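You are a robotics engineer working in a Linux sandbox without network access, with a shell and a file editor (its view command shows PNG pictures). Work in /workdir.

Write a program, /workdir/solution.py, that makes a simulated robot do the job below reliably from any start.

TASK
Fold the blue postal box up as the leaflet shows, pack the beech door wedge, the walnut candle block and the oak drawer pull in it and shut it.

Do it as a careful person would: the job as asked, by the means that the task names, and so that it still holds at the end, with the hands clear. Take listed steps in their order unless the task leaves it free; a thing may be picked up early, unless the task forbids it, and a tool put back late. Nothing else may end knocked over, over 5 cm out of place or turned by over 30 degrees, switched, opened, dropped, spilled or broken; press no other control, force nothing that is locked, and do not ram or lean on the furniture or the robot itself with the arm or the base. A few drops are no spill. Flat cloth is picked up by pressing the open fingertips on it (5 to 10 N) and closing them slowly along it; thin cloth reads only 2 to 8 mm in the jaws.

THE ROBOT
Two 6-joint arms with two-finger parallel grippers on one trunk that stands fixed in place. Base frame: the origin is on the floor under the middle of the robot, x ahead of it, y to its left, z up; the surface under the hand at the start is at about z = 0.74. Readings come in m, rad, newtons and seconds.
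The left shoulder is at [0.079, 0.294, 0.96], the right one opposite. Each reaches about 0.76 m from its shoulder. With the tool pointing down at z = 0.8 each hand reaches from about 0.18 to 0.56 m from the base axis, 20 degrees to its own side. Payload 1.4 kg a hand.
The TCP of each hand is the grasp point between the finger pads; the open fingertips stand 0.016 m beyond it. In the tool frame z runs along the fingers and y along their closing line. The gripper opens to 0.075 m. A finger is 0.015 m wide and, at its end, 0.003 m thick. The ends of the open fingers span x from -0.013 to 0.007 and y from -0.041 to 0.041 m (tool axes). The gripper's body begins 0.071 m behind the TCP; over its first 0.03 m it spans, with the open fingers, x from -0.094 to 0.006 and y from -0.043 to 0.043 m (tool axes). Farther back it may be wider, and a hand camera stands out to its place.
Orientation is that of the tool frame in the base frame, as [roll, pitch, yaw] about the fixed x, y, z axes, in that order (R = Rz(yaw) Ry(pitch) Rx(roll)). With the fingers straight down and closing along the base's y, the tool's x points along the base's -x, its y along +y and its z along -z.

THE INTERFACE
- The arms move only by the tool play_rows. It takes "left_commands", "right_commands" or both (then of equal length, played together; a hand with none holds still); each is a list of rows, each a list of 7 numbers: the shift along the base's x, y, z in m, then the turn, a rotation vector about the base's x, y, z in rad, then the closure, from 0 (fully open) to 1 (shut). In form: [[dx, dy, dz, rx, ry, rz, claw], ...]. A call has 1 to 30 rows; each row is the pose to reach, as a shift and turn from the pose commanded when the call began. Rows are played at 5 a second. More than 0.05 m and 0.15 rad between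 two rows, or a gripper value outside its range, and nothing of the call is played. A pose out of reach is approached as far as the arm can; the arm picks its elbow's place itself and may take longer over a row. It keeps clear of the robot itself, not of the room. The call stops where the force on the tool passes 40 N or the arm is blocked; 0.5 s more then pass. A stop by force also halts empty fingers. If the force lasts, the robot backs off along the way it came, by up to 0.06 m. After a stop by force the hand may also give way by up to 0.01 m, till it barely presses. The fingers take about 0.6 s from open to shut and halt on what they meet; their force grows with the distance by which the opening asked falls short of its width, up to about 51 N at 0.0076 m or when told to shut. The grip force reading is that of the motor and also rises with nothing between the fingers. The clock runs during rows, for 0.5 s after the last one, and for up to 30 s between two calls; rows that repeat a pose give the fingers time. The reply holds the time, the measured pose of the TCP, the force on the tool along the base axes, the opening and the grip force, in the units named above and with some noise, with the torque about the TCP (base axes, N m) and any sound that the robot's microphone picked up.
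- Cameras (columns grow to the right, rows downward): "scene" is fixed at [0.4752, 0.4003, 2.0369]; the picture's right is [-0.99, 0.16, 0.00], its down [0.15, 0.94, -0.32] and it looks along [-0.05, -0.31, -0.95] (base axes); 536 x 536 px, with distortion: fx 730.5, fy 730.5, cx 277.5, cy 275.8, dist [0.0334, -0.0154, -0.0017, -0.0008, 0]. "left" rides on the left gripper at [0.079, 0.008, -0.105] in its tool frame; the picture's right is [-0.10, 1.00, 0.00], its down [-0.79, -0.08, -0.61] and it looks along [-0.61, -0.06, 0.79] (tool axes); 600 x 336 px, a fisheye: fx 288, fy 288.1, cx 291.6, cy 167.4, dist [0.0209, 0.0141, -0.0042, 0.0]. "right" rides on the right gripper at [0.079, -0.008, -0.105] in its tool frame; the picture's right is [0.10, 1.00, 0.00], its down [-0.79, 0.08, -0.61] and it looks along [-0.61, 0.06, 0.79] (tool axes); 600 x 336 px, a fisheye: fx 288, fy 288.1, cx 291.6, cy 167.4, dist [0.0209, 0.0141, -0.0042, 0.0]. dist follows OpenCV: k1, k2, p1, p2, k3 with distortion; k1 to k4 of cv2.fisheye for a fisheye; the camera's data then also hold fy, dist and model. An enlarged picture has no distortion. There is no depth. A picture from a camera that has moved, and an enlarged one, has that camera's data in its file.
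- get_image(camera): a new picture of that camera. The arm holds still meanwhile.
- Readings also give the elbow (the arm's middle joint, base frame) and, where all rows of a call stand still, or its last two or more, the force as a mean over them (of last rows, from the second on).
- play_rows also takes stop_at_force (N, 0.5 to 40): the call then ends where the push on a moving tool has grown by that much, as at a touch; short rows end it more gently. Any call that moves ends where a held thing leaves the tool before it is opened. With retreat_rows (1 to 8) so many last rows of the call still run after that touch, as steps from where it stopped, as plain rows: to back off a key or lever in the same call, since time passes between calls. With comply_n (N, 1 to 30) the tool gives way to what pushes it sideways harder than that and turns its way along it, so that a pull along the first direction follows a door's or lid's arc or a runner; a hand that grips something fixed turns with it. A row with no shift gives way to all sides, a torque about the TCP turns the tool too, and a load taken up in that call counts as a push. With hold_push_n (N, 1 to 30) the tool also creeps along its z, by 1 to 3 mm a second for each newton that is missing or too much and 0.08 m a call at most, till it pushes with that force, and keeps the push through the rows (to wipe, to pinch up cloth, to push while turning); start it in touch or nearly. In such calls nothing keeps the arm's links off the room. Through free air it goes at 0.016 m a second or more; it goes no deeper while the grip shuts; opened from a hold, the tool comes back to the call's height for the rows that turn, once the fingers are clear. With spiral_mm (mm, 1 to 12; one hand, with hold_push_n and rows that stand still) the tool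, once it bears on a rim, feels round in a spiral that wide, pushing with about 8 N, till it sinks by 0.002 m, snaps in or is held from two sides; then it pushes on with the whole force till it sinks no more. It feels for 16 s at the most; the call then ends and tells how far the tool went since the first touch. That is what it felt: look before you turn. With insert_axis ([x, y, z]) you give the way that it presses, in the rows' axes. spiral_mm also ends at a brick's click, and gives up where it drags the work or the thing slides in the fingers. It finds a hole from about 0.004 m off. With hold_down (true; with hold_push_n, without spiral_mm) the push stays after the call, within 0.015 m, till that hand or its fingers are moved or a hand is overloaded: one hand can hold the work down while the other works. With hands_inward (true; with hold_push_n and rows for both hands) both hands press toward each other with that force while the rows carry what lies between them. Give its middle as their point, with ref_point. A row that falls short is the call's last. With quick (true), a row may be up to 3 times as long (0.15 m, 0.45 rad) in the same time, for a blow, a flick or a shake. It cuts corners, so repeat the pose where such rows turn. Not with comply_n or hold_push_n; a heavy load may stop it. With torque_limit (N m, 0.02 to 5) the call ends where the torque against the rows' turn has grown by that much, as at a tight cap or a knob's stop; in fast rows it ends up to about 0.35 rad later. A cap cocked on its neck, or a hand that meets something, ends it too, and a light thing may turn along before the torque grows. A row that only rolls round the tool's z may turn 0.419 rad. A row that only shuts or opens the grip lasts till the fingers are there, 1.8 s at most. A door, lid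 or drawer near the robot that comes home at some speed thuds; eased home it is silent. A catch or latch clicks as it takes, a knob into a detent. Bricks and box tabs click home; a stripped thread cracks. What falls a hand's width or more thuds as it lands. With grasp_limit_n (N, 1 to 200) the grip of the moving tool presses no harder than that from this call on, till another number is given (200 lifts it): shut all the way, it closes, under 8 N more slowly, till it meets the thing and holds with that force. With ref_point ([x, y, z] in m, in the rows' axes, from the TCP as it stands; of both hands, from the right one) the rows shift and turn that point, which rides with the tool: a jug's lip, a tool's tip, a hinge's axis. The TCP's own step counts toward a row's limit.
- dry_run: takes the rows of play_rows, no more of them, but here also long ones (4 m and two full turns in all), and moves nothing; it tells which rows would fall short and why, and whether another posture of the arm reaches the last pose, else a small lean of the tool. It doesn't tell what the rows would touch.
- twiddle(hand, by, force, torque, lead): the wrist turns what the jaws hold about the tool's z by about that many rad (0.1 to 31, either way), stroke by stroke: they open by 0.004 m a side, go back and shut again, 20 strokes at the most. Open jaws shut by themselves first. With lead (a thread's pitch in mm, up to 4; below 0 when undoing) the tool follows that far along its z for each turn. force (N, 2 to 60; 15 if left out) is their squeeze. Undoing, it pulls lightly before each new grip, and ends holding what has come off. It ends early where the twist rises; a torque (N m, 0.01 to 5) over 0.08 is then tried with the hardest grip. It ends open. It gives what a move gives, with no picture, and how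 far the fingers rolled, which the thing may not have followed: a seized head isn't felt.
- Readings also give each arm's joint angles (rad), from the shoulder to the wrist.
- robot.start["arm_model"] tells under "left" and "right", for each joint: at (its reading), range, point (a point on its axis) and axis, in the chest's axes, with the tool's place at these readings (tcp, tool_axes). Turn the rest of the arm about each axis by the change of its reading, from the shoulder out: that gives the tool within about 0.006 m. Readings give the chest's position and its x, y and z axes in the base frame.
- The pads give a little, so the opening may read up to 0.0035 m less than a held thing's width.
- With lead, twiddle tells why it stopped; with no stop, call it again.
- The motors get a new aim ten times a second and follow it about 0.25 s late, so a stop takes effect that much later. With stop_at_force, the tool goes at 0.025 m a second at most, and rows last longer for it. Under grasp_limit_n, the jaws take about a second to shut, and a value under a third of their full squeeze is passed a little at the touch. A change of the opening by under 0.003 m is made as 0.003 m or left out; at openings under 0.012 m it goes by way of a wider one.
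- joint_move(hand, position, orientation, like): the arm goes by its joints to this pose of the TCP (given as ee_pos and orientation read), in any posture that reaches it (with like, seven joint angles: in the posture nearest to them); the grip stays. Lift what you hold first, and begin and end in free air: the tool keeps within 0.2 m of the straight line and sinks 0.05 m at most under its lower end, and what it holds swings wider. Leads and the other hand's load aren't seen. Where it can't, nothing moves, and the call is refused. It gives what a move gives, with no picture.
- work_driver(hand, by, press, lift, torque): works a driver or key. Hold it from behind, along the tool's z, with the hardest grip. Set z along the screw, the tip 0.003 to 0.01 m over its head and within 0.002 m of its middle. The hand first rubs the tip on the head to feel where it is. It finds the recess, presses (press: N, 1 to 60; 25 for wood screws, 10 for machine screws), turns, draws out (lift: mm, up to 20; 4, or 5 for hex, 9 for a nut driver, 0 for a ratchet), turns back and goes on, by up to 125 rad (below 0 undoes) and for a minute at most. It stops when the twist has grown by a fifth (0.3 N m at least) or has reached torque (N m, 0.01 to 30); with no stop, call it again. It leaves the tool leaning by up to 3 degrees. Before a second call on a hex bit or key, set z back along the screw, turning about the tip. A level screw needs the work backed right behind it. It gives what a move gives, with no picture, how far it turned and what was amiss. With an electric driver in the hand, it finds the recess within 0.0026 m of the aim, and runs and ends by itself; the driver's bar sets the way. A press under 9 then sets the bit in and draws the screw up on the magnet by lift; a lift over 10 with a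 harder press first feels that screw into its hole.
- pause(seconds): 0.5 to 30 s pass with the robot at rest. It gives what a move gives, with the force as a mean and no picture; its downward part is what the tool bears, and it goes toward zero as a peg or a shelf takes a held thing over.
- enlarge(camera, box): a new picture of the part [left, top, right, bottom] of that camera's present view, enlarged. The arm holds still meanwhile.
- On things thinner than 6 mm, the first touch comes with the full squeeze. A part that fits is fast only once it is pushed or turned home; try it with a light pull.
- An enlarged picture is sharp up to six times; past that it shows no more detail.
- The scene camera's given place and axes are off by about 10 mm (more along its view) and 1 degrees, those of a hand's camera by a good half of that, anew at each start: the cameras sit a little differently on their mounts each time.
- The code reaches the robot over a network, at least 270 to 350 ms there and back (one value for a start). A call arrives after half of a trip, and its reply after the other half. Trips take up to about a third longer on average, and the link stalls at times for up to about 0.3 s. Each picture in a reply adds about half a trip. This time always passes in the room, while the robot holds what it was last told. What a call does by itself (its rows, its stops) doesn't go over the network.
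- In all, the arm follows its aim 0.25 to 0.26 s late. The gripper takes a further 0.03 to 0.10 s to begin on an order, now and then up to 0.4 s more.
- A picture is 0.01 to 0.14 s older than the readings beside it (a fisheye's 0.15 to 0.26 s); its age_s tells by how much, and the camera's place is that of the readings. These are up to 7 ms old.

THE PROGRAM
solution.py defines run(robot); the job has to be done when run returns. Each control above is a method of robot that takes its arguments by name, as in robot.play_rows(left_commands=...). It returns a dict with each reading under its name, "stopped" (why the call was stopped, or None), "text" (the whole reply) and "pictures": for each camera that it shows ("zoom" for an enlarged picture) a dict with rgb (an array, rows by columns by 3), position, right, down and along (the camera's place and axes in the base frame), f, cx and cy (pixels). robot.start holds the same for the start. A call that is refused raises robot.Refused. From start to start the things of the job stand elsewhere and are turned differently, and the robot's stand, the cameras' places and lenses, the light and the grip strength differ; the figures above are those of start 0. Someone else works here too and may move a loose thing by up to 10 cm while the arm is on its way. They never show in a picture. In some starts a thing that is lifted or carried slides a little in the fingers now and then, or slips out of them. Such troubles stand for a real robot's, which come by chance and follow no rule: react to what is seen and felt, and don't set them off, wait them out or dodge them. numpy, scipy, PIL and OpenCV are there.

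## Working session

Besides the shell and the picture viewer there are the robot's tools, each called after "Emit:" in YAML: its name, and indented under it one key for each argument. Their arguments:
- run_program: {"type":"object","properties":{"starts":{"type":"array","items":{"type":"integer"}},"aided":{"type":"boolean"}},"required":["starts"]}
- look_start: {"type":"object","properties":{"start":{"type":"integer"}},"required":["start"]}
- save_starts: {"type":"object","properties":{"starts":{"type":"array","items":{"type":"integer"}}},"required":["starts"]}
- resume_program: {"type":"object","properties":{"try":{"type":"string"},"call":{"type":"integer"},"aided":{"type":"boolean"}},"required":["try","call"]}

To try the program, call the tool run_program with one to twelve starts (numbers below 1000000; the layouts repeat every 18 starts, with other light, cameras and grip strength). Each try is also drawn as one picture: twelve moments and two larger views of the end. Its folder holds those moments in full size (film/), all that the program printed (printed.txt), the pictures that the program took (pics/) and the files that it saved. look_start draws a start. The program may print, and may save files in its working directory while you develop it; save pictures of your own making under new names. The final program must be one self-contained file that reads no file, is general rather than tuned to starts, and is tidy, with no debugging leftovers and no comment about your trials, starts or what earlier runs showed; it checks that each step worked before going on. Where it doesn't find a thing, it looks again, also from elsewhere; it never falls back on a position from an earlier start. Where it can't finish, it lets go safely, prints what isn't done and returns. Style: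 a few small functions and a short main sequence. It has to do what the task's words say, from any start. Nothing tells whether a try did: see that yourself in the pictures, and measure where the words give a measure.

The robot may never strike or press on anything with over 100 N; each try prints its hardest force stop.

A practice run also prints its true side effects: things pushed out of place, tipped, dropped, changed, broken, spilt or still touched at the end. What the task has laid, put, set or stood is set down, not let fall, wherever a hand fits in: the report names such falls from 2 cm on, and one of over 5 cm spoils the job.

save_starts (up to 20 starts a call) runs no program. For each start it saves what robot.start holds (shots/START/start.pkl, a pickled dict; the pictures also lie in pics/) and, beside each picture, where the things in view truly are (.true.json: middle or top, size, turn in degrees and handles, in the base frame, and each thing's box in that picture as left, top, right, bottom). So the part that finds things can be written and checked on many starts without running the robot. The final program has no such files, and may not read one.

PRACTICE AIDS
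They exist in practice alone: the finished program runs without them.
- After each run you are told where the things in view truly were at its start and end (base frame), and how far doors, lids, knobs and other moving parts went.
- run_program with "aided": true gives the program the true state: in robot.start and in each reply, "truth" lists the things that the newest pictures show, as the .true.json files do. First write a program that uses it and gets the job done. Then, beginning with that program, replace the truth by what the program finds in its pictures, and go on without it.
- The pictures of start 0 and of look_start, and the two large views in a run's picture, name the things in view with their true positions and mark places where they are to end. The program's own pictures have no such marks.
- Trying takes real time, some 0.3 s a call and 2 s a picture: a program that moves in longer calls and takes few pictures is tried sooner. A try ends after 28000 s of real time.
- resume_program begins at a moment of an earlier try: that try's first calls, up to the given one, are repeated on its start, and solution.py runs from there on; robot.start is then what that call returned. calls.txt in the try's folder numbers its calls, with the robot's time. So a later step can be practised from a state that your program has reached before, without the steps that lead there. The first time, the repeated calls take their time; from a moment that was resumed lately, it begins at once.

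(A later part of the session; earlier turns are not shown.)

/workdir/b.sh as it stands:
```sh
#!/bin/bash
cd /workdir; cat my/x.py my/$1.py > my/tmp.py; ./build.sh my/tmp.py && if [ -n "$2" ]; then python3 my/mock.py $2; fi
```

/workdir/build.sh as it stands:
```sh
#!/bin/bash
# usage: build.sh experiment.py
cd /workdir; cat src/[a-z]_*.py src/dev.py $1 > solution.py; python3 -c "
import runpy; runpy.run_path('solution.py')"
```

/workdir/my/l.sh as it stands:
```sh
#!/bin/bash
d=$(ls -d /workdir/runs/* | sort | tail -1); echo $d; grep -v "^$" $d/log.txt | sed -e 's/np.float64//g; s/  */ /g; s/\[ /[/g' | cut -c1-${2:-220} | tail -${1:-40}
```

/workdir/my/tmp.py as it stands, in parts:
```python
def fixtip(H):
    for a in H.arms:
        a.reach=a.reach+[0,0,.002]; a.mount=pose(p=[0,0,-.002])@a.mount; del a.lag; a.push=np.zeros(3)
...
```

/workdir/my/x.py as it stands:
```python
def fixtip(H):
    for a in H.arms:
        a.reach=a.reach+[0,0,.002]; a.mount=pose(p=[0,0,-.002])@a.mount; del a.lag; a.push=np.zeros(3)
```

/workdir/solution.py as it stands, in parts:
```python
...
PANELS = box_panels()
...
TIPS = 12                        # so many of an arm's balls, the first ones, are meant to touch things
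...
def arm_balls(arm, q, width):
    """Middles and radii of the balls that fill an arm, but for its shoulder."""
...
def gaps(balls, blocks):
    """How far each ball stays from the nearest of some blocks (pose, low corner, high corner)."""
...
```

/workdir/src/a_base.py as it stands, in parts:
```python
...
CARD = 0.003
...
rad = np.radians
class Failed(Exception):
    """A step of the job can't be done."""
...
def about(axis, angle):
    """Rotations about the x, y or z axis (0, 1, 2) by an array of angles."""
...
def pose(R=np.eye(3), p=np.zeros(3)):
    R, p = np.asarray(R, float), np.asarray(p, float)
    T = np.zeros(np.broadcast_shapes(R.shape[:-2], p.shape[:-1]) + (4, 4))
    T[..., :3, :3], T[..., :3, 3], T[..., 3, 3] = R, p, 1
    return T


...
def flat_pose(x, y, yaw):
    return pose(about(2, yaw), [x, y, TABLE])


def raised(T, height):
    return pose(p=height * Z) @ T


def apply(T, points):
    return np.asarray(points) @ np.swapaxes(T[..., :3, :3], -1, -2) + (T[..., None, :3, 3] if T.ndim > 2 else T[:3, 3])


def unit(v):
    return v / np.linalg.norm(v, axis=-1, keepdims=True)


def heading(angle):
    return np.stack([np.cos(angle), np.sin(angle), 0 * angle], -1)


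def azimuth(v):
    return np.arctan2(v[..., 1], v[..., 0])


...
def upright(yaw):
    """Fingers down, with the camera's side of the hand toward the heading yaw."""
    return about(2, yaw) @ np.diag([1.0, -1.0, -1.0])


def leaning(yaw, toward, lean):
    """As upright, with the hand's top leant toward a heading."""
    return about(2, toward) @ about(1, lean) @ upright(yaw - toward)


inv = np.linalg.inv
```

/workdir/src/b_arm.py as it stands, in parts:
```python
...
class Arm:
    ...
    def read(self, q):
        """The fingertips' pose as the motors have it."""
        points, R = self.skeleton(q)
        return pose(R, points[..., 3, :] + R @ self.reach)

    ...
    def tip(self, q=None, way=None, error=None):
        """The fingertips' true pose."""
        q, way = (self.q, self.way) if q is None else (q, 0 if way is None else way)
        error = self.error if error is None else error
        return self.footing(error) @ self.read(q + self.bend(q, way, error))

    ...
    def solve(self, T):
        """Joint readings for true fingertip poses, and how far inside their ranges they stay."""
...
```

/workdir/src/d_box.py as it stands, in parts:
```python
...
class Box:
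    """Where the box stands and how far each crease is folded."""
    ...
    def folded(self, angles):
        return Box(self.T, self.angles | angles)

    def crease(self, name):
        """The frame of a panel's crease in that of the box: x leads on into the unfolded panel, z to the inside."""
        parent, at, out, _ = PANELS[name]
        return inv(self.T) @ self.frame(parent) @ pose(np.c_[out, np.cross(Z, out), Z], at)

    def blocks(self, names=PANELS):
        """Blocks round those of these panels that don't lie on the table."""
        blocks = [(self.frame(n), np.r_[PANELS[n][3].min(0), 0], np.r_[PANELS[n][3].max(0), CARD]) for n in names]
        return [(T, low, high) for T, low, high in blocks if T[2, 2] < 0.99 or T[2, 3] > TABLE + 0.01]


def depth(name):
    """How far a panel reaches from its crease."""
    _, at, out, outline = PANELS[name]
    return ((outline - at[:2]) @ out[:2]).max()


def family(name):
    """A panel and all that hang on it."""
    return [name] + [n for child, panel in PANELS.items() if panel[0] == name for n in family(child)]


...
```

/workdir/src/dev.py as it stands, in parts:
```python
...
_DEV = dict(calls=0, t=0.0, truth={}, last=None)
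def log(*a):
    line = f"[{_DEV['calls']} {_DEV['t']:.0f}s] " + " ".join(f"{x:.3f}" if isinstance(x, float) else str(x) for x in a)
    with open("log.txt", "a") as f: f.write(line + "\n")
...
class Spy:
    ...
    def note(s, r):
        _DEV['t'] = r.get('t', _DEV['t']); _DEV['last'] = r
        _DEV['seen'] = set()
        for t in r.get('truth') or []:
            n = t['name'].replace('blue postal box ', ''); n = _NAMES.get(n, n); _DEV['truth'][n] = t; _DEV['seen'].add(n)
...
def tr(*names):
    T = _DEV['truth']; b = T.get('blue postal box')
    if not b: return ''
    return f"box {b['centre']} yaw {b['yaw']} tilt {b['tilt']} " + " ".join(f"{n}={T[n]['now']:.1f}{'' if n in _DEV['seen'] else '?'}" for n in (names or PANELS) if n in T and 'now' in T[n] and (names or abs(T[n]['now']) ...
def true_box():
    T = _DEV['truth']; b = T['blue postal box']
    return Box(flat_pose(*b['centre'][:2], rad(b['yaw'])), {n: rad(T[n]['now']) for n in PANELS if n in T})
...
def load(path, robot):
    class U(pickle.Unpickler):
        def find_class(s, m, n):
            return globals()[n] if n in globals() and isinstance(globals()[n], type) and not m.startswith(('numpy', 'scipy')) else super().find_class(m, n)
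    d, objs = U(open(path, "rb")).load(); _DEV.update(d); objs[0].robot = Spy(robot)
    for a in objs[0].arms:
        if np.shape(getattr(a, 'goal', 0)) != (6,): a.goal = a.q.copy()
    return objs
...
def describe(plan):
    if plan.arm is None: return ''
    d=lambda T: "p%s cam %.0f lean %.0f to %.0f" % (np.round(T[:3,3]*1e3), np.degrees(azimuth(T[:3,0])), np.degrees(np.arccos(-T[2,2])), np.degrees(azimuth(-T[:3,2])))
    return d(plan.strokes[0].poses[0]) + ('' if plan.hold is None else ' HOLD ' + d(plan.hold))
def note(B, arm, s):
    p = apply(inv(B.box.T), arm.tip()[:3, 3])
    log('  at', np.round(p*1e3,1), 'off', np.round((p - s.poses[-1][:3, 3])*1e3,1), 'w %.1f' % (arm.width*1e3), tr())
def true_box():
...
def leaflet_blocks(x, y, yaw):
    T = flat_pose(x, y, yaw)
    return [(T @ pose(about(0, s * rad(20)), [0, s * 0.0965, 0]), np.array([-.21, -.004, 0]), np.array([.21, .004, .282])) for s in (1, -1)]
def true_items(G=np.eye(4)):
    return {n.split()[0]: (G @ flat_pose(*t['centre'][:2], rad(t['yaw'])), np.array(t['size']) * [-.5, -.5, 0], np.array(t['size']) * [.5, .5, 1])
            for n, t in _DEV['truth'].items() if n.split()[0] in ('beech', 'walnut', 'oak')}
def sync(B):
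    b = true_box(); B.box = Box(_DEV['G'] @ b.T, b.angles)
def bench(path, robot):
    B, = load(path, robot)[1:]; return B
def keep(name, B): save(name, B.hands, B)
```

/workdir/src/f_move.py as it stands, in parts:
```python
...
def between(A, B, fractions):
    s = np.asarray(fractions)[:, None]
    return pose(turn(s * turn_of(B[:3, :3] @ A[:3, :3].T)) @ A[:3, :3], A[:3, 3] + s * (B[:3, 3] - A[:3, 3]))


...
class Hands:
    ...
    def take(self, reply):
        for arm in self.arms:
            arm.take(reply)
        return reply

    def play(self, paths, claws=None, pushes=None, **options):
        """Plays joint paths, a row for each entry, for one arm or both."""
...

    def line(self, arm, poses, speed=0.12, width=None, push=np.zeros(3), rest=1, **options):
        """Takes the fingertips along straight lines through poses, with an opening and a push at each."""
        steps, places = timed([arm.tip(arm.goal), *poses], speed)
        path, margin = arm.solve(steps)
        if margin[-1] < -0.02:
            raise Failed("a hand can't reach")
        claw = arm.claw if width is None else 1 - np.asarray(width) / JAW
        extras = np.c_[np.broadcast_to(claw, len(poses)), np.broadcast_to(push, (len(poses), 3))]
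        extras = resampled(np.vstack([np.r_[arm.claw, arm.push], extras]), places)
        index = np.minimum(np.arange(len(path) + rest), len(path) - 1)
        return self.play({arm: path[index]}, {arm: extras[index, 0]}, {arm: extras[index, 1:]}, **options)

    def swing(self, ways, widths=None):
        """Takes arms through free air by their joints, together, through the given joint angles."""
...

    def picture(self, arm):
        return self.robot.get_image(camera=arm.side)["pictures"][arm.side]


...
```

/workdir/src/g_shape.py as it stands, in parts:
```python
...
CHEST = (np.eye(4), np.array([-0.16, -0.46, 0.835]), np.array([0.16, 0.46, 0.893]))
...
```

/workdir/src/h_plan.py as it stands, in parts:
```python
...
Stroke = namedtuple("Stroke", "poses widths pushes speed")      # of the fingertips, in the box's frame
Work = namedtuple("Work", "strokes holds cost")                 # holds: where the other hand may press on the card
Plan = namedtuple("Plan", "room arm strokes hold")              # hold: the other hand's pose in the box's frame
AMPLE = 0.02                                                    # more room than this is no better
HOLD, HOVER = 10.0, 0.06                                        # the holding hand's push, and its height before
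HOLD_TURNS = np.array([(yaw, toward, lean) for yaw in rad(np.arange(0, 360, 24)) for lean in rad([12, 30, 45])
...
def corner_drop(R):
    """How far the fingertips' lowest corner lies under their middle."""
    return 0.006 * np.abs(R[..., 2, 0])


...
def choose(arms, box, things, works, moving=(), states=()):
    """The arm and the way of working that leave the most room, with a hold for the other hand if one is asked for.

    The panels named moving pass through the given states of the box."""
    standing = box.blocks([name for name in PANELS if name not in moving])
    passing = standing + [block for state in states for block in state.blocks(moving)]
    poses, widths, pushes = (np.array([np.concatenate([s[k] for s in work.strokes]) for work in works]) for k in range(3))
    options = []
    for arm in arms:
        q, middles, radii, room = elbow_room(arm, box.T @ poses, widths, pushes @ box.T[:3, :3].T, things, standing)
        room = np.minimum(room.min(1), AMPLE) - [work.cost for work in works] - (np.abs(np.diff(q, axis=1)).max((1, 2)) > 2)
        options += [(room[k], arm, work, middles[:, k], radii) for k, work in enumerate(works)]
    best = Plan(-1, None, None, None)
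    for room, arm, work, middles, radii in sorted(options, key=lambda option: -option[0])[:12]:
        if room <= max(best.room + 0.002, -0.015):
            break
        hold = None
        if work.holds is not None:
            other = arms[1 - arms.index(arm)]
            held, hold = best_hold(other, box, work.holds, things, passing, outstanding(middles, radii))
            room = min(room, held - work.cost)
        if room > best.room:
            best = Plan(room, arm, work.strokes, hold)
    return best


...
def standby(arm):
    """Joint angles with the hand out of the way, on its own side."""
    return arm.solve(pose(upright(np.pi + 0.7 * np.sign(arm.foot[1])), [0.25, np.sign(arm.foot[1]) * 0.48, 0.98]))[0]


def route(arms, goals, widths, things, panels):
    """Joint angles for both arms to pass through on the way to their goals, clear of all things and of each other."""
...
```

```bash
cd /workdir && python3 - <<'E'
import re
s=open('src/h_plan.py').read()
s=s.replace('Work = namedtuple("Work", "strokes holds cost")                 # holds: where the other hand may press on the card',
 'Work = namedtuple("Work", "strokes holds cost how")             # holds: where the other hand may press on the card')
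s=s.replace('Plan = namedtuple("Plan", "room arm strokes hold")  ','Plan = namedtuple("Plan", "room arm work hold")     ')
s=s.replace('best = Plan(room, arm, work.strokes, hold)','best = Plan(room, arm, work, hold)')
s=s.replace('HOLD, HOVER = 10.0, 0.06 ','HOLD, HOVER = 15.0, 0.06 ')
open('src/h_plan.py','w').write(s)
s=open('src/dev.py').read()
s=s.replace('plan.strokes[0]','plan.work.strokes[0]')
open('src/dev.py','w').write(s)
E
cat > src/i_ops.py <<'E'


# ---------------------------------------------------------------- folding a panel up from the table

CREASE = {"side": 0.25, "fron": 0.28, "wing": 0.23, "flap": 0.25}     # N m that break each kind of crease


def arc(radius, angles, along=0.0):
    angles = np.atleast_1d(angles)
    return np.c_[radius * np.cos(angles), along + 0 * angles, radius * np.sin(angles)]


class Pad:
    """The pad of the outer finger at a panel's edge; places and forces are in the frame of the panel's crease."""
    width = 0.04

    def __init__(self, name, R, along):
        self.name, self.R, self.along = name, R, along
        self.r = 0.1068 if name == "front" else depth(name)
        self.force = CREASE[name[:4]] / self.r
        self.low = (corner_drop(R) - CARD / 2) * Z

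    def stroke(self, box, points, pushes=(0, 0, 0), speed=0.06):
        return stroke(box.crease(self.name), self.R, points, self.width, pushes, speed, X)

    def place(self, box, arm):
        T = inv(box.T @ box.crease(self.name)) @ arm.tip()
        return T[:3, 3] + T[:3, 1] * np.sign(T[0, 1]) * self.width / 2

    def beside(self, height):
        return np.array([self.r + 0.007, self.along, height]) + self.low

    def lifting(self, box):
        """Lands beside the flat panel, presses on its edge and takes it up by friction."""
        edge, press = np.array([self.r, self.along, 0]) + self.low, max(2 * self.force, 7)
        up = rad([2, 10, 25, 42]) * min(1, 0.06 / self.r)
        return [self.stroke(box, [self.beside(h) for h in (0.015, 0.005, 0, 0)], np.outer([0, 0, -2, -2.5], Z), 0.05),
                self.stroke(box, [edge] * 3, [[-3, 0, -1], [-5, 0, -1], [-press, 0, -1]], 0.02),
                self.stroke(box, arc(self.r - 0.004, up, self.along) + self.low, arc(-press, 0.7 * up)
                            + arc(self.force * np.array([0.3, 0.8, 1, 1]), 0.7 * up + np.pi / 2), 0.04)]

    def entering(self, box):
        """Gets under the raised edge."""
        edge = np.array([self.r, self.along, 0.001]) + self.low
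        return [self.stroke(box, [self.beside(h) for h in (0.03, 0.003, 0.001)]),
                self.stroke(box, [edge] * 2, [[-2, 0, 0], [-self.force - 1, 0, 0]], 0.03)]

    def behind(self, angles):
        """Where the pad's end is with the panel at these angles."""
        angles = np.atleast_1d(angles)
        high = np.interp(angles, rad([60, 90]), [0, 1])[:, None]
        sink = np.outer(np.interp(angles, rad([0, 10, 60]), [0, 0.006, 0.009]), Z)
        return (arc(self.r - 0.009 * high[:, 0], angles, self.along) + arc(CARD / 2, angles - np.pi / 2)
                - (1 - high) * sink + corner_drop(self.R) * Z)

    def pushes(self, angles):
        angles = np.atleast_1d(angles)
        inward = np.interp(angles, rad([10, 30, 55, 75]), [1.3, 1, 0.4, 0])
        onward = np.interp(angles, rad([35, 80, 125, 150]), [1.1, 0.7, 0.7, 1.2])
        return self.force * (arc(-inward, angles) + arc(onward, angles + np.pi / 2))

    def bending(self, box, angles, offset=0):
        return self.stroke(box, self.behind(angles) + offset, self.pushes(angles))

    def leaving(self, box, angle):
        back = self.behind(np.linspace(angle - rad(10), 0.5 * angle - rad(10), 5))
        return self.stroke(box, [*back, back[-1] * [1, 1, 0] + (self.r + 0.025) * Z], speed=0.08)


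def pad_works(box, name, until):
    frame = box.crease(name)
    places = {"side": (0, 0.045, -0.045), "wing": np.array([0.225, 0.205, 0.245]) * frame[1, 1],
              "flap": (0, 0.035, -0.035), "fron": (0, 0.018, -0.018)}[name[:4]]
    works = []
    for along in places:
        holds = apply(frame, [[-back, along + aside, CARD / 2] for back in (0.11, 0.135) for aside in (0, 0.018, -0.018)])
        for yaw in (np.pi / 2, -np.pi / 2):
            for pitch in (0, 15, -15, 30, -30):
                pad = Pad(name, leaning(yaw, 0, rad(5)) @ about(1, rad(pitch)), along)
                strokes = [pad.stroke(box, pad.beside(0.05)), pad.lifting(box)[2],
                           pad.bending(box, np.linspace(rad(60), until, 4)), pad.leaving(box, until)]
                works.append(Work(strokes, holds, abs(pitch) / 8e3, pad))
    return works


def fold_up(bench, name, until):
    """Lifts a panel and bends it so far over that it stays up."""
    states = [bench.box.folded({name: angle}) for angle in np.linspace(rad(45), until, 4)]
    plan = bench.plan(pad_works(bench.box, name, until), family(name), states)
    arm, pad = plan.arm, plan.work.how
    bench.begin(plan)
    bench.look(arm)
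    for _ in range(3):
        if bench.box.angles[name] > rad(5):
            break
        bench.hold(plan, 18, 4 * bench.box.crease(name)[:3, 0])
        for s in pad.lifting(bench.box):
            bench.do(arm, s)
        bench.do(arm, pad.stroke(bench.box, pad.beside(0.04)))
        bench.look(arm)
    bench.hold(plan, 15, 2 * bench.box.crease(name)[:3, 0])
    for s in pad.entering(bench.box):
        bench.do(arm, s)
    offset, angle = np.zeros(3), rad(5)
    for _ in range(14):
        goal = min(angle + rad(20 if angle < 0.9 else 45), until)
        angles = np.linspace(angle, goal, 4)[1:] if goal - angle > 0.4 else goal
        bench.do(arm, pad.bending(bench.box, angles, offset))
        place = pad.place(bench.box, arm)
        offset += 0.5 * (pad.behind(goal)[0] - place)
        angle = max(np.arctan2(place[2] - corner_drop(pad.R), place[0]) + CARD / 2 / pad.r, angle + rad(5) * (angle < 1))
        log("   angle", np.degrees(angle), "offset", offset * 1e3)
        if angle > until - rad(2):
            break
    bench.do(arm, pad.leaving(bench.box, angle))
    bench.look(arm)
    bench.end(plan)


# ---------------------------------------------------------------- the ears

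def ear_stroke(box, name, angles, width, flip, lean, height=0.032, speed=0.07):
    """The jaws stand astride an ear and turn with it about its crease."""
    wall = "side" + name[-1]
    frame = box.folded({wall: np.pi / 2}).crease(name)
    out = arc(1, angles) @ frame[:3, :3].T
    yaw = azimuth(out * flip)
    R = upright(yaw) @ about(1, -(heading(yaw) @ lean))
    points = frame[:3, 3] * [1, 1, 0] + (0.039 - 0.005 * flip) * out + np.multiply.outer(height + 0 * yaw, Z)
    return Stroke(pose(R, points), width + 0 * yaw, 0 * points, speed)


def ear_works(box, name, until):
    side, end = (1 if name[-1] == "+" else -1), (1 if name[0] == "b" else -1)
    holds = [[-side * u, -end * v, CARD] for u, v in ((0.03, 0.04), (0.0, 0.055), (0.05, 0), (0.05, 0.055), (0, 0.11))]
    start, works = box.angles[name], []
    for last in (until, rad(125), rad(95)):
        for flip in (1, -1):
            for lean in (0 * X, 0.3 * X, -0.3 * X, 0.3 * Y, -0.3 * Y):
                how = flip, lean
                strokes = [ear_stroke(box, name, start, 0.03, *how, 0.075), ear_stroke(box, name, start, 0.03, *how),
                           ear_stroke(box, name, np.linspace(start, last, 7), 0.004, *how),
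                           ear_stroke(box, name, sprung(last), 0.02, *how, 0.075)]
                if last > start * 1.75 + 0.3:
                    works.append(Work(strokes, holds, 0.008 * (until - last) + 0.005 * np.linalg.norm(lean), (last, how)))
    return works


def sprung(angle):
    """Where a crease comes to rest that was bent so far."""
    return 0.57 * angle - rad(3.5)


def fold_ear(bench, name, until):
    wall = "side" + name[-1]
    plan = bench.plan(ear_works(bench.box, name, until), [name], [bench.box.folded({name: a}) for a in rad([45, 90, 135])])
    arm, (last, how) = plan.arm, plan.work.how
    bench.begin(plan)
    bench.look(arm)
    box, start = bench.box, bench.box.angles[name]
    bench.do(arm, ear_stroke(box, name, [start] * 2, 0.03, *how, np.array([0.05, 0.032])))
    bench.do(arm, ear_stroke(box, name, [start] * 4, 0.0035, *how))
    for part in np.array_split(np.linspace(start, last, 12), 3):
        bench.do(arm, ear_stroke(box, name, part, 0.0035, *how))
    bench.do(arm, ear_stroke(box, name, np.linspace(last, sprung(last), 6), 0.0035, *how))
    bench.do(arm, ear_stroke(box, name, [sprung(last)] * 4, 0.02, *how, np.array([0.032, 0.032, 0.032, 0.075])))
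    bench.look(arm)
    bench.end(plan)
E
cat > src/j_job.py <<'E'


# ---------------------------------------------------------------- the job

class Bench:
    """The hands, and what is known of the things before them."""

    def __init__(self, hands, box, leaflet, items):
        self.hands, self.box, self.leaflet, self.items = hands, box, leaflet, items

    def things(self):
        return [CHEST, *self.leaflet, *self.items.values()]

    def travel(self, poses, widths):
        goals = {arm: arm.solve(T)[0] if np.ndim(T) == 2 else T for arm, T in poses.items()}
        self.hands.swing(route(self.hands.arms, goals, widths, self.things(), self.box.blocks()), widths)

    def plan(self, works, moving=(), states=()):
        t0 = time.time()
        plan = choose(self.hands.arms, self.box, self.things(), works, moving, states)
        log("plan", moving[:1], plan.room, plan.arm and plan.arm.side, "%.1fs" % (time.time() - t0), describe(plan))
        if plan.room < -0.006:
            raise Failed("the hands have no room")
        return plan

    def begin(self, plan):
        """Brings the working hand to its start, and has the other one press the card down or keep away."""
        arm, other, first = plan.arm, self.hands.other(plan.arm), plan.work.strokes[0]
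        aside = standby(other) if plan.hold is None else raised(self.box.T @ plan.hold, HOVER)
        self.travel({arm: self.box.T @ first.poses[0], other: aside}, {arm: first.widths[0], other: 0})
        if plan.hold is not None:
            down = self.box.T @ plan.hold
            self.hands.line(other, [raised(down, 0.006), down, down, down], 0.06, push=np.outer([0, -1, -5, -10], Z))

    def hold(self, plan, down, sideways):
        other = self.hands.other(plan.arm)
        self.hands.line(other, [other.tip(other.goal)], push=self.box.T[:3, :3] @ sideways - down * Z)

    def look(self, arm):
        sync(self)

    def do(self, arm, s, **options):
        reply = self.hands.line(arm, self.box.T @ s.poses, s.speed, s.widths, s.pushes @ self.box.T[:3, :3].T, **options)
        note(self, arm, s)
        return reply

    def end(self, plan):
        if plan.hold is not None:
            other = self.hands.other(plan.arm)
            self.hands.line(other, [other.tip(), raised(other.tip(), HOVER)], 0.1)
E
cat > my/e11.py <<'E'
def main(robot):
    H,box=load('/workdir/runs/006_start6/ck_touched.pkl',robot); fixtip(H)
    G=_DEV['G']=box.T@inv(true_box().T)
    B=Bench(H,box,[(G@T,a,b) for T,a,b in leaflet_blocks(.547,-.325,rad(-130))],true_items(G))
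    arm=H.right; f=10; fr=.4
    R=upright(azimuth(B.box.T[:3,3]-arm.foot)+np.pi); T=pose(R,apply(B.box.T,[0,0,CARD]))
    B.travel({arm:raised(T,.02)},{arm:0})
    H.line(arm,[raised(T,.004),T,T,T],.05,push=[0*Z,-2*Z,-f*Z,-f*Z]); sync(B)
    v=np.array([.05,-.03,0]); d=unit(v)
    for k in (.1,1):
        H.line(arm,[pose(R,T[:3,3]+k*v)],.04,push=f*(fr*d-Z),rest=1)
    H.line(arm,[arm.tip(),raised(arm.tip(),.04)],.08); sync(B); log(tr())
    keep('dragged',B)
    for name in ('side-','side+'):
        fold_up(B,name,rad(146)); keep(name,B)
    for name in ('front ear-',):
        fold_ear(B,name,rad(160)); keep(name,B)
E
./b.sh e11 70 | grep -v " at \[" | cut -c1-200 | grep -v angle
```

```text
[55 123s] route 0 2.992 0.000
[60 13s] box [0.357, -0.018, 0.741] yaw 153.0 tilt 0 
[60 13s] CHECKPOINT dragged call 60
[60 13s] plan ['side-'] 0.010 right 1.2s p[-124.    0.   52.] cam 90 lean 5 to 180 HOLD p[49. 18.  4.] cam -104 lean 12 to 27
[60 13s] route 0 3.706 0.000
[84 64s] CHECKPOINT side- call 84
[84 64s] plan ['side+'] 0.004 left 1.0s p[124. -45.  52.] cam -90 lean 5 to -0 HOLD p[-48. -45.   3.] cam 62 lean 30 to 147
[84 64s] route 0 0.592 0.000
[108 113s] CHECKPOINT side+ call 108
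[108 113s] plan ['front ear-'] 0.018 left 0.1s p[ -86. -112.   75.] cam -90 lean 0 to -180 HOLD p[30. 40.  4.] cam 108 lean 30 to -3
[108 113s] route 0.100 2.413 0.000
[118 141s] CHECKPOINT front ear- call 118
```

```bash
cd /workdir && sed -i 's/(0.039 - 0.005 \* flip)/(0.039 + 0.005 * flip)/' src/i_ops.py && ./b.sh e11 1
```

```text
(no output)
```

Emit:
resume_program:
  try: "006_start6"
  call: 55
  aided: true

```text
start 6: the program ran to its end; ended at 256 s after 64 calls; force stops 0; side effects: none; picture: runs/032_start6/film.png
truly, at the start (base frame, m): blue postal box middle [0.357, -0.019, 0.741], turned 153.0 degrees; beech door wedge middle [0.608, 0.043, 0.754], turned 100.0 degrees; blue postal box inside top [0.356, -0.02, 0.743], turned 153.0 degrees; walnut candle block middle [0.675, -0.045, 0.754], turned 155.0 degrees; oak drawer pull middle [0.562, 0.226, 0.754], turned 47.0 degrees; blue postal box right front ear middle [0.305, 0.128, 0.741], turned to -0.0 degrees (shut 90.0, open 0.0); blue postal box front wall middle [0.405, 0.077, 0.741], turned to -0.0 degrees (shut 90.0, open 0.0); blue postal box wall top middle [0.418, 0.103, 0.741], turned to -0.0 degrees (shut 90.0, open 0.0); blue postal box right side middle [0.256, 0.032, 0.741], turned to 0.0 degrees (shut 90.0, open 0.0); blue postal box inner wall middle [0.431, 0.128, 0.741], turned to -0.0 degrees (shut 90.0, open 0.0); blue postal box back wall middle [0.308, -0.115, 0.741], turned to -0.0 degrees (shut 90.0, open 0.0); blue postal box lid middle [0.262, -0.206, 0.741], turned to 0.0 degrees (shut 90.0, open 0.0); blue postal box left back ear middle [0.409, -0.165, 0.741], turned to 0.0 degrees (shut 90.0, open 0.0); blue postal box left lid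 wing middle [0.352, -0.254, 0.741], turned to 0.0 degrees (shut 90.0, open 0.0); blue postal box right back ear middle [0.209, -0.064, 0.741], turned to 0.0 degrees (shut 90.0, open 0.0); blue postal box right lid wing middle [0.17, -0.163, 0.741], turned to 0.0 degrees (shut 90.0, open 0.0)
truly, at the end (base frame, m): blue postal box middle [0.4, -0.047, 0.742], turned 157.0 degrees; beech door wedge middle [0.608, 0.043, 0.754], turned 100.0 degrees; blue postal box inside top [0.4, -0.048, 0.743], turned 157.0 degrees; walnut candle block middle [0.675, -0.045, 0.754], turned 155.0 degrees; oak drawer pull middle [0.562, 0.226, 0.754], turned 47.0 degrees; blue postal box right side middle [0.315, -0.011, 0.767], turned to 77.3 degrees (shut 90.0, open 0.0); blue postal box left front ear middle [0.525, 0.018, 0.767], turned to -0.4 degrees (shut 90.0, open 0.0); blue postal box front wall middle [0.442, 0.052, 0.742], turned to 0.1 degrees (shut 90.0, open 0.0); blue postal box right front ear middle [0.355, 0.089, 0.766], turned to -3.0 degrees (shut 90.0, open 0.0); blue postal box left side middle [0.483, -0.081, 0.767], turned to 82.8 degrees (shut 90.0, open 0.0); blue postal box wall top middle [0.453, 0.079, 0.742], turned to -0.0 degrees (shut 90.0, open 0.0); blue postal box inner wall middle [0.464, 0.105, 0.742], turned to -0.0 degrees (shut 90.0, open 0.0); blue postal box right back ear middle [0.273, -0.109, 0.766], turned to -3.0 degrees (shut 90.0, open 0.0); blue postal box left back ear middle [0.442, -0.18, 0.767], turned to -0.4 degrees (shut 90.0, open 0.0); blue postal box back wall middle [0.359, -0.146, 0.742], turned to -0.0 degrees (shut 90.0, open 0.0); blue postal box right lid wing middle [0.225, -0.204, 0.742], turned to 0.0 degrees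 (shut 90.0, open 0.0)
truly, parts that move: blue postal box right front ear turns from 90 (shut) to 0 (open) degrees: -0 at the start, -15.9 to -0 on the way, -3 at the end; blue postal box front wall turns from 90 (shut) to 0 (open) degrees: -0 at the start, -0 to 0.1 on the way, 0.1 at the end; blue postal box wall top turns from 90 (shut) to 0 (open) degrees: -0 at the start, -0 to -0 on the way, -0 at the end; blue postal box right side turns from 90 (shut) to 0 (open) degrees: 0 at the start, 0 to 142.4 on the way, 77.3 at the end; blue postal box inner wall turns from 90 (shut) to 0 (open) degrees: -0 at the start, -0 to -0 on the way, -0 at the end; blue postal box back wall turns from 90 (shut) to 0 (open) degrees: -0 at the start, -0 to 0.1 on the way, -0 at the end; blue postal box lid turns from 90 (shut) to 0 (open) degrees: 0 at the start, -0.1 to 0 on the way, -0 at the end; blue postal box left back ear turns from 90 (shut) to 0 (open) degrees: 0 at the start, -11.2 to 0.2 on the way, -0.4 at the end
Traceback (most recent call last):
  File "solution.py", line 1025, in run
    main(robot)
    ~~~~^^^^^^^
  File "solution.py", line 1076, in main
    fold_ear(B,name,rad(160)); keep(name,B)
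    ~~~~~~~~^^^^^^^^^^^^^^^^^
  File "solution.py", line 908, in fold_ear
    plan = bench.plan(ear_works(bench.box, name, until), [name], [bench.box.folded({name: a}) for a in rad([45, 90, 135])])
  File "solution.py", line 943, in plan
    raise Failed("the hands have no room")
<run_path>.Failed: the hands have no room
```

```bash
cd /workdir && my/l.sh 110 170 | sed -e 's/ tilt 0//; s/, 0.74[0-9]\]/]/'
```

```text
/workdir/runs/032_start6
[55 123s] route 0 2.992 0.000
[60 136s] box [0.392, -0.038] yaw 151.0 
[60 136s] CHECKPOINT dragged call 60
[60 136s] plan ['side-'] 0.015 right 0.8s p[-124. 45. 52.] cam 90 lean 5 to 180 HOLD p[48. 63. 5.] cam -59 lean 30 to -1
[60 136s] route 0 3.740 0.000
[64 149s] at [-123.6 47.1 3.1] off [0.8 2.1 1.4] w 39.9 box [0.392, -0.038] yaw 151.0 
[65 151s] at [-112.8 47. 3.3] off [4.6 2. 1.6] w 40.7 box [0.392, -0.038] yaw 151.0 
[66 154s] at [-94.7 47.2 42.3] off [6.7 2.2 9.2] w 40.7 box [0.392, -0.038] yaw 151.0 side-=50.4
[67 156s] at [-123.2 49.7 42. ] off [1.2 4.7 0.2] w 39.9 box [0.392, -0.038] yaw 151.0 side-=23.2
[69 159s] at [-124.7 48.8 8.1] off [-0.2 3.8 5.3] w 39.9 box [0.392, -0.038] yaw 151.0 side-=18.1
[70 161s] at [-110.9 50.1 6.2] off [6.6 5.1 3.4] w 40.3 box [0.392, -0.038] yaw 151.0 side-=18.1
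[71 162s] at [-101.6 50.5 24.5] off [11.7 5.5 8. ] w 40.3 box [0.392, -0.038] yaw 151.0 side-=41.8
[71 162s] angle 32.230 offset [5.891 2.773 -3.694]
[72 164s] at [-95.5 50.2 31. ] off [9.3 8. 0.6] w 40.3 box [0.392, -0.038] yaw 151.0 side-=51.7
[72 164s] angle 44.864 offset [7.617 5.425 -1.866]
[73 165s] at [-91.6 49.7 34.8] off [4.9 10.2 -3.1] w 40.3 box [0.392, -0.038] yaw 151.0 side-=57.2
[73 165s] angle 52.826 offset [6.31 7.918 0.931]
[74 167s] at [-66.8 50.3 42.5] off [1.9 13.2 -3.4] w 40.3 box [0.392, -0.037] yaw 151.0 side-=87.9
[74 167s] angle 91.452 offset [4.121 10.714 2.403]
[75 169s] at [-39.5 49.4 31.9] off [1.9 15.1 -3.7] w 40.3 box [0.392, -0.037] yaw 151.0 side-=134.4
[75 169s] angle 135.388 offset [3.01 13.076 3.194]
[76 171s] at [-38. 48.7 30.3] off [-2.3 16.8 -0.8] w 40.3 box [0.392, -0.037] yaw 151.0 side-=136.0 back ear-=-2.7 front ear-=-2.7
[76 171s] angle 138.379 offset [0.362 15.099 2.049]
[77 172s] at [-36.7 48.8 29.5] off [-3.7 18.9 -0.4] w 40.3 box [0.392, -0.037] yaw 151.0 side-=137.4 back ear-=-5.6 front ear-=-5.6
[77 172s] angle 140.296 offset [-1.666 17.25 1.235]
[78 173s] at [-36. 48.4 29. ] off [-5. 20.6 -0.2] w 40.3 box [0.392, -0.037] yaw 151.0 side-=138.1 back ear-=-7.1 front ear-=-7.1
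[78 173s] angle 141.520 offset [-3.341 19.189 0.679]
[79 175s] at [-36.1 48.1 28.7] off [-6.8 22.3 0.1] w 40.3 box [0.392, -0.037] yaw 151.0 side-=138.7 back ear-=-8.2 front ear-=-8.2
[79 175s] angle 141.630 offset [-5.053 21.025 0.204]
[80 176s] at [-35.7 47.9 28.5] off [-8.1 23.9 0.4] w 40.3 box [0.392, -0.037] yaw 152.0 side-=139.1 back ear-=-9.3 front ear-=-9.3
[80 176s] angle 142.093 offset [-6.574 22.762 -0.22 ]
[81 177s] at [-35. 47.6 28. ] off [-8.9 25.4 0.3] w 40.3 box [0.392, -0.037] yaw 152.0 side-=139.5 back ear-=-10.0 front ear-=-10.1
[81 177s] angle 143.273 offset [-7.728 24.364 -0.409]
[82 178s] at [-35.1 47.3 28.1] off [-10.1 26.7 0.6] w 40.7 box [0.392, -0.037] yaw 152.0 side-=139.7 back ear-=-10.5 front ear-=-10.6
[82 178s] angle 143.273 offset [-8.941 25.799 -0.717]
[83 180s] at [-35. 46.9 27.8] off [-11.2 27.7 0.6] w 40.7 box [0.392, -0.037] yaw 152.0 side-=139.9 back ear-=-10.9 front ear-=-10.9
[83 180s] angle 143.339 offset [-10.103 27.02 -0.87 ]
[84 181s] at [-35. 46.5 27.7] off [-12.4 28.5 0.7] w 40.7 box [0.392, -0.037] yaw 152.0 side-=140.0 back ear-=-11.2 front ear-=-11.3
[84 181s] angle 143.339 offset [-11.279 28.054 -1.016]
[85 184s] at [-96.5 45.7 81.7] off [-4.7 0.7 2.6] w 39.9 box [0.392, -0.037] yaw 152.0 side-=83.0
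[86 186s] CHECKPOINT side- call 86
[86 186s] plan ['side+'] 0.007 right 2.2s p[124. -45. 55.] cam 93 lean 30 to 81 HOLD p[-49. -63. 6.] cam 116 lean 30 to -91
[86 186s] route 0.100 3.221 0.000
[91 204s] at [125.3 -38. 4.7] off [0.9 7. 0. ] w 39.9 box [0.392, -0.037] yaw 152.0 side-=83.0
[92 206s] at [112.6 -37.1 4. ] off [-4.9 7.9 -0.7] w 40.7 box [0.392, -0.037] yaw 152.0 side-=83.0
[93 208s] at [37.8 -37.9 46. ] off [-63.6 7.1 9.8] w 39.9 box [0.395, -0.041] yaw 154.0 side-=82.9
[94 210s] at [119.4 -50.6 47.4] off [-5.1 -5.6 2.7] w 39.9 box [0.395, -0.041] yaw 154.0 side-=82.9
[96 214s] at [125. -38.7 4.4] off [0.5 6.3 -0.4] w 39.9 box [0.395, -0.041] yaw 154.0 side-=82.9
[97 216s] at [112.6 -37.5 4.1] off [-4.9 7.5 -0.6] w 40.7 box [0.395, -0.041] yaw 154.0 side-=82.9
[98 218s] at [38.2 -40.9 49.5] off [-63.3 4.1 13.4] w 39.9 box [0.398, -0.044] yaw 156.0 side-=82.9
[99 220s] at [119.7 -45.7 44.6] off [-4.8 -0.7 -0.1] w 39.9 box [0.398, -0.044] yaw 156.0 side-=82.9
[101 224s] at [126.4 -38.1 4. ] off [1.9 6.9 -0.8] w 39.9 box [0.398, -0.044] yaw 156.0 side-=82.9
[102 226s] at [112.8 -37.5 4.4] off [-4.7 7.5 -0.3] w 40.7 box [0.398, -0.044] yaw 156.0 side-=82.9
[103 228s] at [37.3 -41.1 50.2] off [-64.2 3.9 14.1] w 39.9 box [0.4, -0.047] yaw 157.0 side+=1.2 side-=82.9
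[104 230s] at [120.7 -41.8 43.6] off [-3.8 3.2 -1.1] w 39.9 box [0.4, -0.047] yaw 157.0 side+=1.2 side-=82.9
[106 234s] at [124.4 -40.5 5.1] off [-0. 4.5 -0.6] w 39.9 box [0.4, -0.047] yaw 157.0 side+=1.2 side-=82.9
[107 235s] at [114.6 -40.3 4.9] off [-2.8 4.7 -0.8] w 40.3 box [0.4, -0.047] yaw 157.0 side+=1.2 side-=82.9
[108 237s] at [111.3 -40.5 17.8] off [-2. 4.5 -1.7] w 40.7 box [0.4, -0.047] yaw 157.0 side+=14.8 side-=82.9
[108 237s] angle 15.997 offset [1.009 -2.188 0.92 ]
[109 238s] at [110.1 -40.1 22.6] off [0.4 7.1 -5.7] w 40.7 box [0.4, -0.047] yaw 157.0 side+=20.7 side-=82.9
[109 238s] angle 22.281 offset [0.288 -4.621 3.318]
[110 240s] at [107.7 -41.2 27.8] off [2.1 8.4 -6.9] w 40.7 box [0.4, -0.047] yaw 157.0 side+=26.5 side-=82.9
[110 240s] angle 29.438 offset [-0.923 -6.492 5.107]
[111 241s] at [105. -40.8 32.6] off [5.1 10.7 -8. ] w 40.7 box [0.401, -0.047] yaw 157.0 side+=33.6 side-=82.9
[111 241s] angle 36.528 offset [-3.007 -8.579 6.405]
[112 243s] at [102. -40.9 36.7] off [9.1 12.6 -8.8] w 40.7 box [0.401, -0.047] yaw 157.0 side+=40.2 side-=82.9
[112 243s] angle 42.789 offset [-6.057 -10.682 7.373]
[113 244s] at [98.7 -41.5 39.5] off [14. 14.2 -9.8] w 40.7 box [0.401, -0.047] yaw 157.0 side+=45.2 side-=82.9
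[113 244s] angle 48.382 offset [-10.038 -12.572 8.135]
[114 246s] at [90.9 -42.6 45.8] off [15.2 15. -6.5] w 40.7 box [0.401, -0.047] yaw 157.0 side+=58.0 side-=82.9
[114 246s] angle 60.698 offset [-12.635 -13.947 6.784]
[115 248s] at [47.1 -49.8 48.4] off [3. 9.1 -5.4] w 40.3 box [0.401, -0.047] yaw 157.0 side+=113.6 side-=82.9
[115 248s] angle 116.344 offset [-7.846 -11.547 5.948]
[116 249s] at [31.2 -48.7 35.6] off [6.3 7.8 -1.3] w 40.3 box [0.401, -0.047] yaw 157.0 side+=138.6 back ear+=-6.9 front ear+=-6.9 side-=82.9
[116 249s] angle 141.512 offset [-7.113 -9.688 3.354]
[117 251s] at [28.8 -49.5 33.7] off [3.2 5.2 -0.6] w 40.3 box [0.401, -0.047] yaw 157.0 side+=142.4 back ear+=-15.8 front ear+=-15.9 side-=82.9
[117 251s] angle 145.234 offset [-5.177 -7.401 1.741]
[118 254s] at [91.6 -45.6 80. ] off [0.6 -0.6 0.9] w 39.9 box [0.401, -0.047] yaw 157.0 side+=77.3 back ear+=-3.0 front ear+=-3.0 side-=82.8
[119 256s] CHECKPOINT side+ call 119
[119 256s] plan ['front ear-'] -1 None 0.0s 
[119 256s] Traceback (most recent call last):
 File "solution.py", line 1025, in run
 main(robot)
 ~~~~^^^^^^^
 File "solution.py", line 1076, in main
 fold_ear(B,name,rad(160)); keep(name,B)
 ~~~~~~~~^^^^^^^^^^^^^^^^^
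 File "solution.py", line 908, in fold_ear
 plan = bench.plan(ear_works(bench.box, name, until), [name], [bench.box.folded({name: a}) for a in rad([45, 90, 135])])
 File "solution.py", line 943, in plan
 raise Failed("the hands have no room")
<run_path>.Failed: the hands have no room
```

```bash
cd /workdir && cat > my/off.py <<'E'
"""offline: exec solution.py namespace, then a snippet"""
import os,sys,numpy as np
os.makedirs('/tmp/mock',exist_ok=True); os.chdir('/tmp/mock')
import glob
src=''.join(open(f).read() for f in sorted(glob.glob('/workdir/src/[a-z]_*.py')))+open('/workdir/src/dev.py').read()+open('/workdir/my/x.py').read()
G={'__name__':'<run_path>'}; exec(compile(src,'solution.py','exec'),G)
G['log']=lambda *a:print(*[('%.3f'%x if isinstance(x,float) else x) for x in a]); G['publish']()
class R: start={}; Refused=Exception
G['ck']=lambda run,name:G['bench'](glob.glob('/workdir/runs/%03d_*'%run)[0]+'/ck_%s.pkl'%name,R())
exec(compile(open('/workdir/'+sys.argv[1]).read() if len(sys.argv)>1 else sys.stdin.read(),'snip','exec'),G)
E
python3 my/off.py <<'E'
B=ck(32,'side+'); name='front ear-'
works=ear_works(B.box,name,rad(160)); box=B.box
poses, widths, pushes = (np.array([np.concatenate([s[k] for s in work.strokes]) for work in works]) for k in range(3))
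standing = box.blocks([n for n in PANELS if n!=name])
for arm in B.hands.arms:
    q,m=arm.solve(box.T@poses); balls=arm_balls(arm,q,widths)
    for k in range(0,len(works),5):
        b=(balls[0][k],balls[1])
        print(arm.side,np.degrees(works[k].how[0]),works[k].how[1][0],'margin',m[k].min().round(2),'card',gaps(b,standing)[...,TIPS:].min().round(3),'things',gaps(b,B.things()).min().round(3),'q6',q[k,[0,-2],5],'q3',q[k,0,2].round(2))
print(arm.range)
E
```

```text
left 160.0 1 margin -0.87 card 0.016 things 0.052 q6 [-1.349  1.452] q3 0.22
left 160.0 -1 margin -1.02 card 0.017 things 0.049 q6 [ 1.648 -1.545] q3 0.22
left 125.00000000000001 1 margin -0.87 card 0.02 things 0.052 q6 [-1.349  0.841] q3 0.22
left 125.00000000000001 -1 margin -0.96 card 0.028 things 0.049 q6 [ 1.648 -2.184] q3 0.22
left 95.0 1 margin -0.87 card 0.02 things 0.052 q6 [-1.349  0.317] q3 0.22
left 95.0 -1 margin -1.04 card 0.033 things 0.049 q6 [ 1.648 -2.775] q3 0.22
right 160.0 1 margin -0.74 card 0.012 things 0.049 q6 [ 2.609 -0.189] q3 0.22
right 160.0 -1 margin -3.21 card 0.011 things 0.058 q6 [-0.46  2.91] q3 0.22
right 125.00000000000001 1 margin -0.74 card 0.016 things 0.049 q6 [2.609 0.421] q3 0.22
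right 125.00000000000001 -1 margin -3.21 card 0.011 things 0.057 q6 [-0.46  -2.659] q3 0.22
right 95.0 1 margin -0.74 card 0.017 things 0.049 q6 [2.609 0.945] q3 0.22
right 95.0 -1 margin -3.21 card 0.011 things 0.057 q6 [-0.46  -2.071] q3 0.22
[[-2.583  3.019]
 [-1.536  2.059]
 [ 0.035  3.054]
 [-1.536  1.536]
 [ 0.035  3.107]
 [-2.059  2.059]]
```

```bash
cd /workdir && python3 - <<'E'
s=open('src/f_move.py').read()
s=s.replace('''    def line(self, arm, poses, speed=0.12, width=None, push=np.zeros(3), rest=1, **options):
        """Takes the fingertips along straight lines through poses, with an opening and a push at each."""''',
'''    def line(self, arm, poses, speed=0.12, width=None, push=np.zeros(3), rest=1, hold=0, **options):
        """Takes the fingertips along straight lines through poses, with an opening and a push at each.

        With hold, the other hand presses down that hard, and against the push."""''')
s=s.replace('''        return self.play({arm: path[index]}, {arm: extras[index, 0]}, {arm: extras[index, 1:]}, **options)
''','''        paths, pushes = {arm: path[index]}, {arm: extras[index, 1:]}
        if hold:
            other = self.other(arm)
            paths[other], pushes[other] = other.goal + 0 * paths[arm], pushes[arm] * [-0.6, -0.6, 0] - hold * Z
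        return self.play(paths, {arm: extras[index, 0]}, pushes, **options)
''')
open('src/f_move.py','w').write(s)
s=open('src/i_ops.py').read()
s=s.replace('max(2 * self.force, 7)','max(2.6 * self.force, 8)')
s=s.replace('''        bench.hold(plan, 18, 4 * bench.box.crease(name)[:3, 0])
        for s in pad.lifting(bench.box):
            bench.do(arm, s)
        bench.do(arm, pad.stroke(bench.box, pad.beside(0.04)))
        bench.look(arm)
    bench.hold(plan, 15, 2 * bench.box.crease(name)[:3, 0])
    for s in pad.entering(bench.box):
        bench.do(arm, s)
''','''        for s in pad.lifting(bench.box):
            bench.do(arm, s, hold=20)
        bench.do(arm, pad.stroke(bench.box, pad.beside(0.04)), hold=10)
        bench.look(arm)
    for s in pad.entering(bench.box):
        bench.do(arm, s, hold=HOLD)
''')
s=s.replace('''        bench.do(arm, pad.bending(bench.box, angles, offset))
''','''        bench.do(arm, pad.bending(bench.box, angles, offset), hold=HOLD)
''')
s=s.replace('''        offset += 0.5 * (pad.behind(goal)[0] - place)
''','''        offset += 0.5 * (pad.behind(goal)[0] - place) * [1, 0, 1]
''')
s=s.replace('''    bench.do(arm, pad.leaving(bench.box, angle))
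''','''    bench.hands.wait(dwell); log(tr())
    bench.do(arm, pad.leaving(bench.box, angle), hold=10)
''')
s=s.replace('def fold_up(bench, name, until):','def fold_up(bench, name, until, dwell=0.5):')
s+='''

# ---------------------------------------------------------------- moving the box

def wall_grips(box):
    """Ways to take the box by a wall that stands: poses of the fingertips in its frame."""
    grips = []
    for name in ("side+", "side-"):
        if box.angles[name] > rad(60):
            frame = box.crease(name)
            for along in (0, 0.04, -0.04):
                for yaw in (np.pi / 2, -np.pi / 2):
                    grips += [frame @ pose(upright(yaw) @ about(1, rad(pitch)), [0, along, 0.03]) for pitch in (0, 25, -25)]
    return grips


def slide(bench, goal):
    """Takes the box by a wall and slides it to another place."""
    way = inv(bench.box.T) @ between(bench.box.T, goal, np.linspace(0, 1, 7))
    works = []
    for grip in wall_grips(bench.box):
        poses = np.array([raised(grip, 0.045), *(way @ grip), raised(way[-1] @ grip, 0.045)])
        works.append(Work([Stroke(poses, np.full(9, 0.04), np.zeros((9, 3)), 0.08)], None, 0.002 * abs(grip[2, 0]), grip))
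    plan = bench.plan(works, list(PANELS))
    arm, grip = plan.arm, plan.work.how
    bench.begin(plan)
    bench.hands.line(arm, [bench.box.T @ grip], 0.08)
    bench.hands.line(arm, [bench.box.T @ grip] * 4, width=0, grasp_limit_n=15)
    bench.hands.line(arm, bench.box.T @ way @ grip, 0.07)
    bench.hands.line(arm, [goal @ grip] * 3, width=0.025, grasp_limit_n=200)
    bench.hands.line(arm, [raised(goal @ grip, 0.045)], 0.08)
    bench.box.T = goal
    bench.look(arm)
'''
open('src/i_ops.py','w').write(s)
s=open('src/j_job.py').read()
a=s.index('    def hold('); b=s.index('    def look(')
s=s[:a]+s[b:]
open('src/j_job.py','w').write(s)
s=open('src/f_move.py').read()
s=s.replace('''    def picture(self, arm):''','''    def wait(self, seconds):
        self.take(self.robot.pause(seconds=seconds))

    def picture(self, arm):''')
open('src/f_move.py','w').write(s)
E
cat > my/m1.py <<'E'
import time
B=ck(32,'side+'); ang=dict(B.box.angles)
for yaw in (90,120,150,180,210):
  for x in (.30,.33,.36,.39):
    row=''
    for y in (.08,.04,0,-.04,-.08):
        box=Box(flat_pose(x,y,rad(yaw)),ang); out=[]
        for name in ('front ear+','front ear-','back ear+','back ear-'):
            works=[w for w in ear_works(box,name,rad(160)) if w.how[0]>2.7]
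            p=choose(B.hands.arms,box,[CHEST],works,[name],[box.folded({name:a}) for a in rad([45,90,135])])
            out.append('%3.0f%s'%(max(p.room*1e3,-20),p.arm.side[0] if p.arm else ' '))
        row+=''.join(out)+' |'
    print(yaw,x,row)
E
time python3 my/off.py my/m1.py
```

```text
90 0.3 -13l  2r-20  -8l | -6l  6r -9r -8l | -5l -0r -9r -8l |  1l -3r -9r -8l | -1l-10r -9r-20  |
90 0.33 -12l -6r-20 -10l | -9l  2r -5r -9l | -3l  1r -8r -8l |  0l -7r -6r -7l | -1l -9r -6r-20  |
90 0.36 -20 -20 -20 -14l | -8l -6r-20 -14l | -6l -5r-15r-18l | -6l -6r-14r-20  |-20 -14r-12r-20  |
90 0.39 -20 -20 -20  -3r |-13l-20  -6r -9l | -5l -1r -6r -9l |-20 -10r -6r -9l |-20 -20  -6r-20  |
120 0.3  -5l  5l-20 -17l |  3l 12l-20 -11l |  4l 12l-20 -20l |  4l  8l-20 -20  |  4l-20 -20 -20  |
120 0.33   7l  1l-20 -10l | 13l  8l-20 -12l |  7l  9l-20 -10l |  8l-20 -20 -20l |  8l-20 -20 -20  |
120 0.36  14l  5l-20  -3l | 15l  4l-20  -3l | 15l-20 -20  -9l | 11l-20 -20 -20  |  9l-20 -20 -20  |
120 0.39  16l -5l -4l -4l | 14l-20  -4l -5l | 13l-20  -5l-13l | 10l-20  -5l-20  | 10l-20  -5l-20  |
150 0.3 -20  10l-20   3l |-20   8l-20  -2l | -8l  7l-20  -9l | -1l  1l-20 -20  |  4l -1l-20 -10r |
150 0.33  -9l  6l-20   3l | -5l  8l-20  -4l |  3l  8l-20  -7l |  9l  6l-20 -12r | 12l-13l-20  -7r |
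150 0.36   4l 15l-11l  3l |  8l 12l-10l  2l | 14l  8l -9l-20  | 15l -5l -9l-10r | 15l-20  -9l -3r |
150 0.39  18l 16l  0l -2l | 18l 15l -2l-10l | 18l-11l -2l-20  | 18l-20  -2l -7r | 15l-20  -5l  4r |
180 0.3 -20  16l-20l  6r |-20  15l-20   8r |-20  15l-20  15r |-20  11l-20  15r |-20r  8l-20  16r |
180 0.33 -20  18l-14l  5r |-20  18l-15l 12r |-20r 17l-20l 17r |-18r 16l-20  17r |-19r  9l-20  17r |
180 0.36 -20  18l-11l  9r |-20r 18l-17l 16r |-18r 18l-17l 16r |-18r 18l-20l 16r |-10r 13l-20  16r |
180 0.39 -10l 18l -9l  3r |-14l 18l-17l 16r |-18r 18l-17l 16r |-17r 18l-13r 16r |-17r  8l-14r 16r |
210 0.3 -20  -7l  5r -2r |-20 -20  -0r  1r |-20 -10r -7r  4r |-20  -2r-20   6r |-20   1r-20   9r |
210 0.33 -20  -4l 14r-20  |-20 -11l  9r  6r |-20 -10r  4r  6r |-20  -5r -4r  7r |-20   3r -8r  7r |
210 0.36  -9r -1l 15r-20  | -9r -6l 15r-12r | -9r-20  15r  9r | -9r -0r  9r 11r |-12r  4r  6r 16r |
210 0.39  -5r  7l 15r-20  | -1r -4l 17r-20  | -1r-14l 18r-20  | -1r-13r 18r 16r |  0r -3r 18r 16r |
real	1m2.999s
user	0m55.234s
sys	0m7.868s
```

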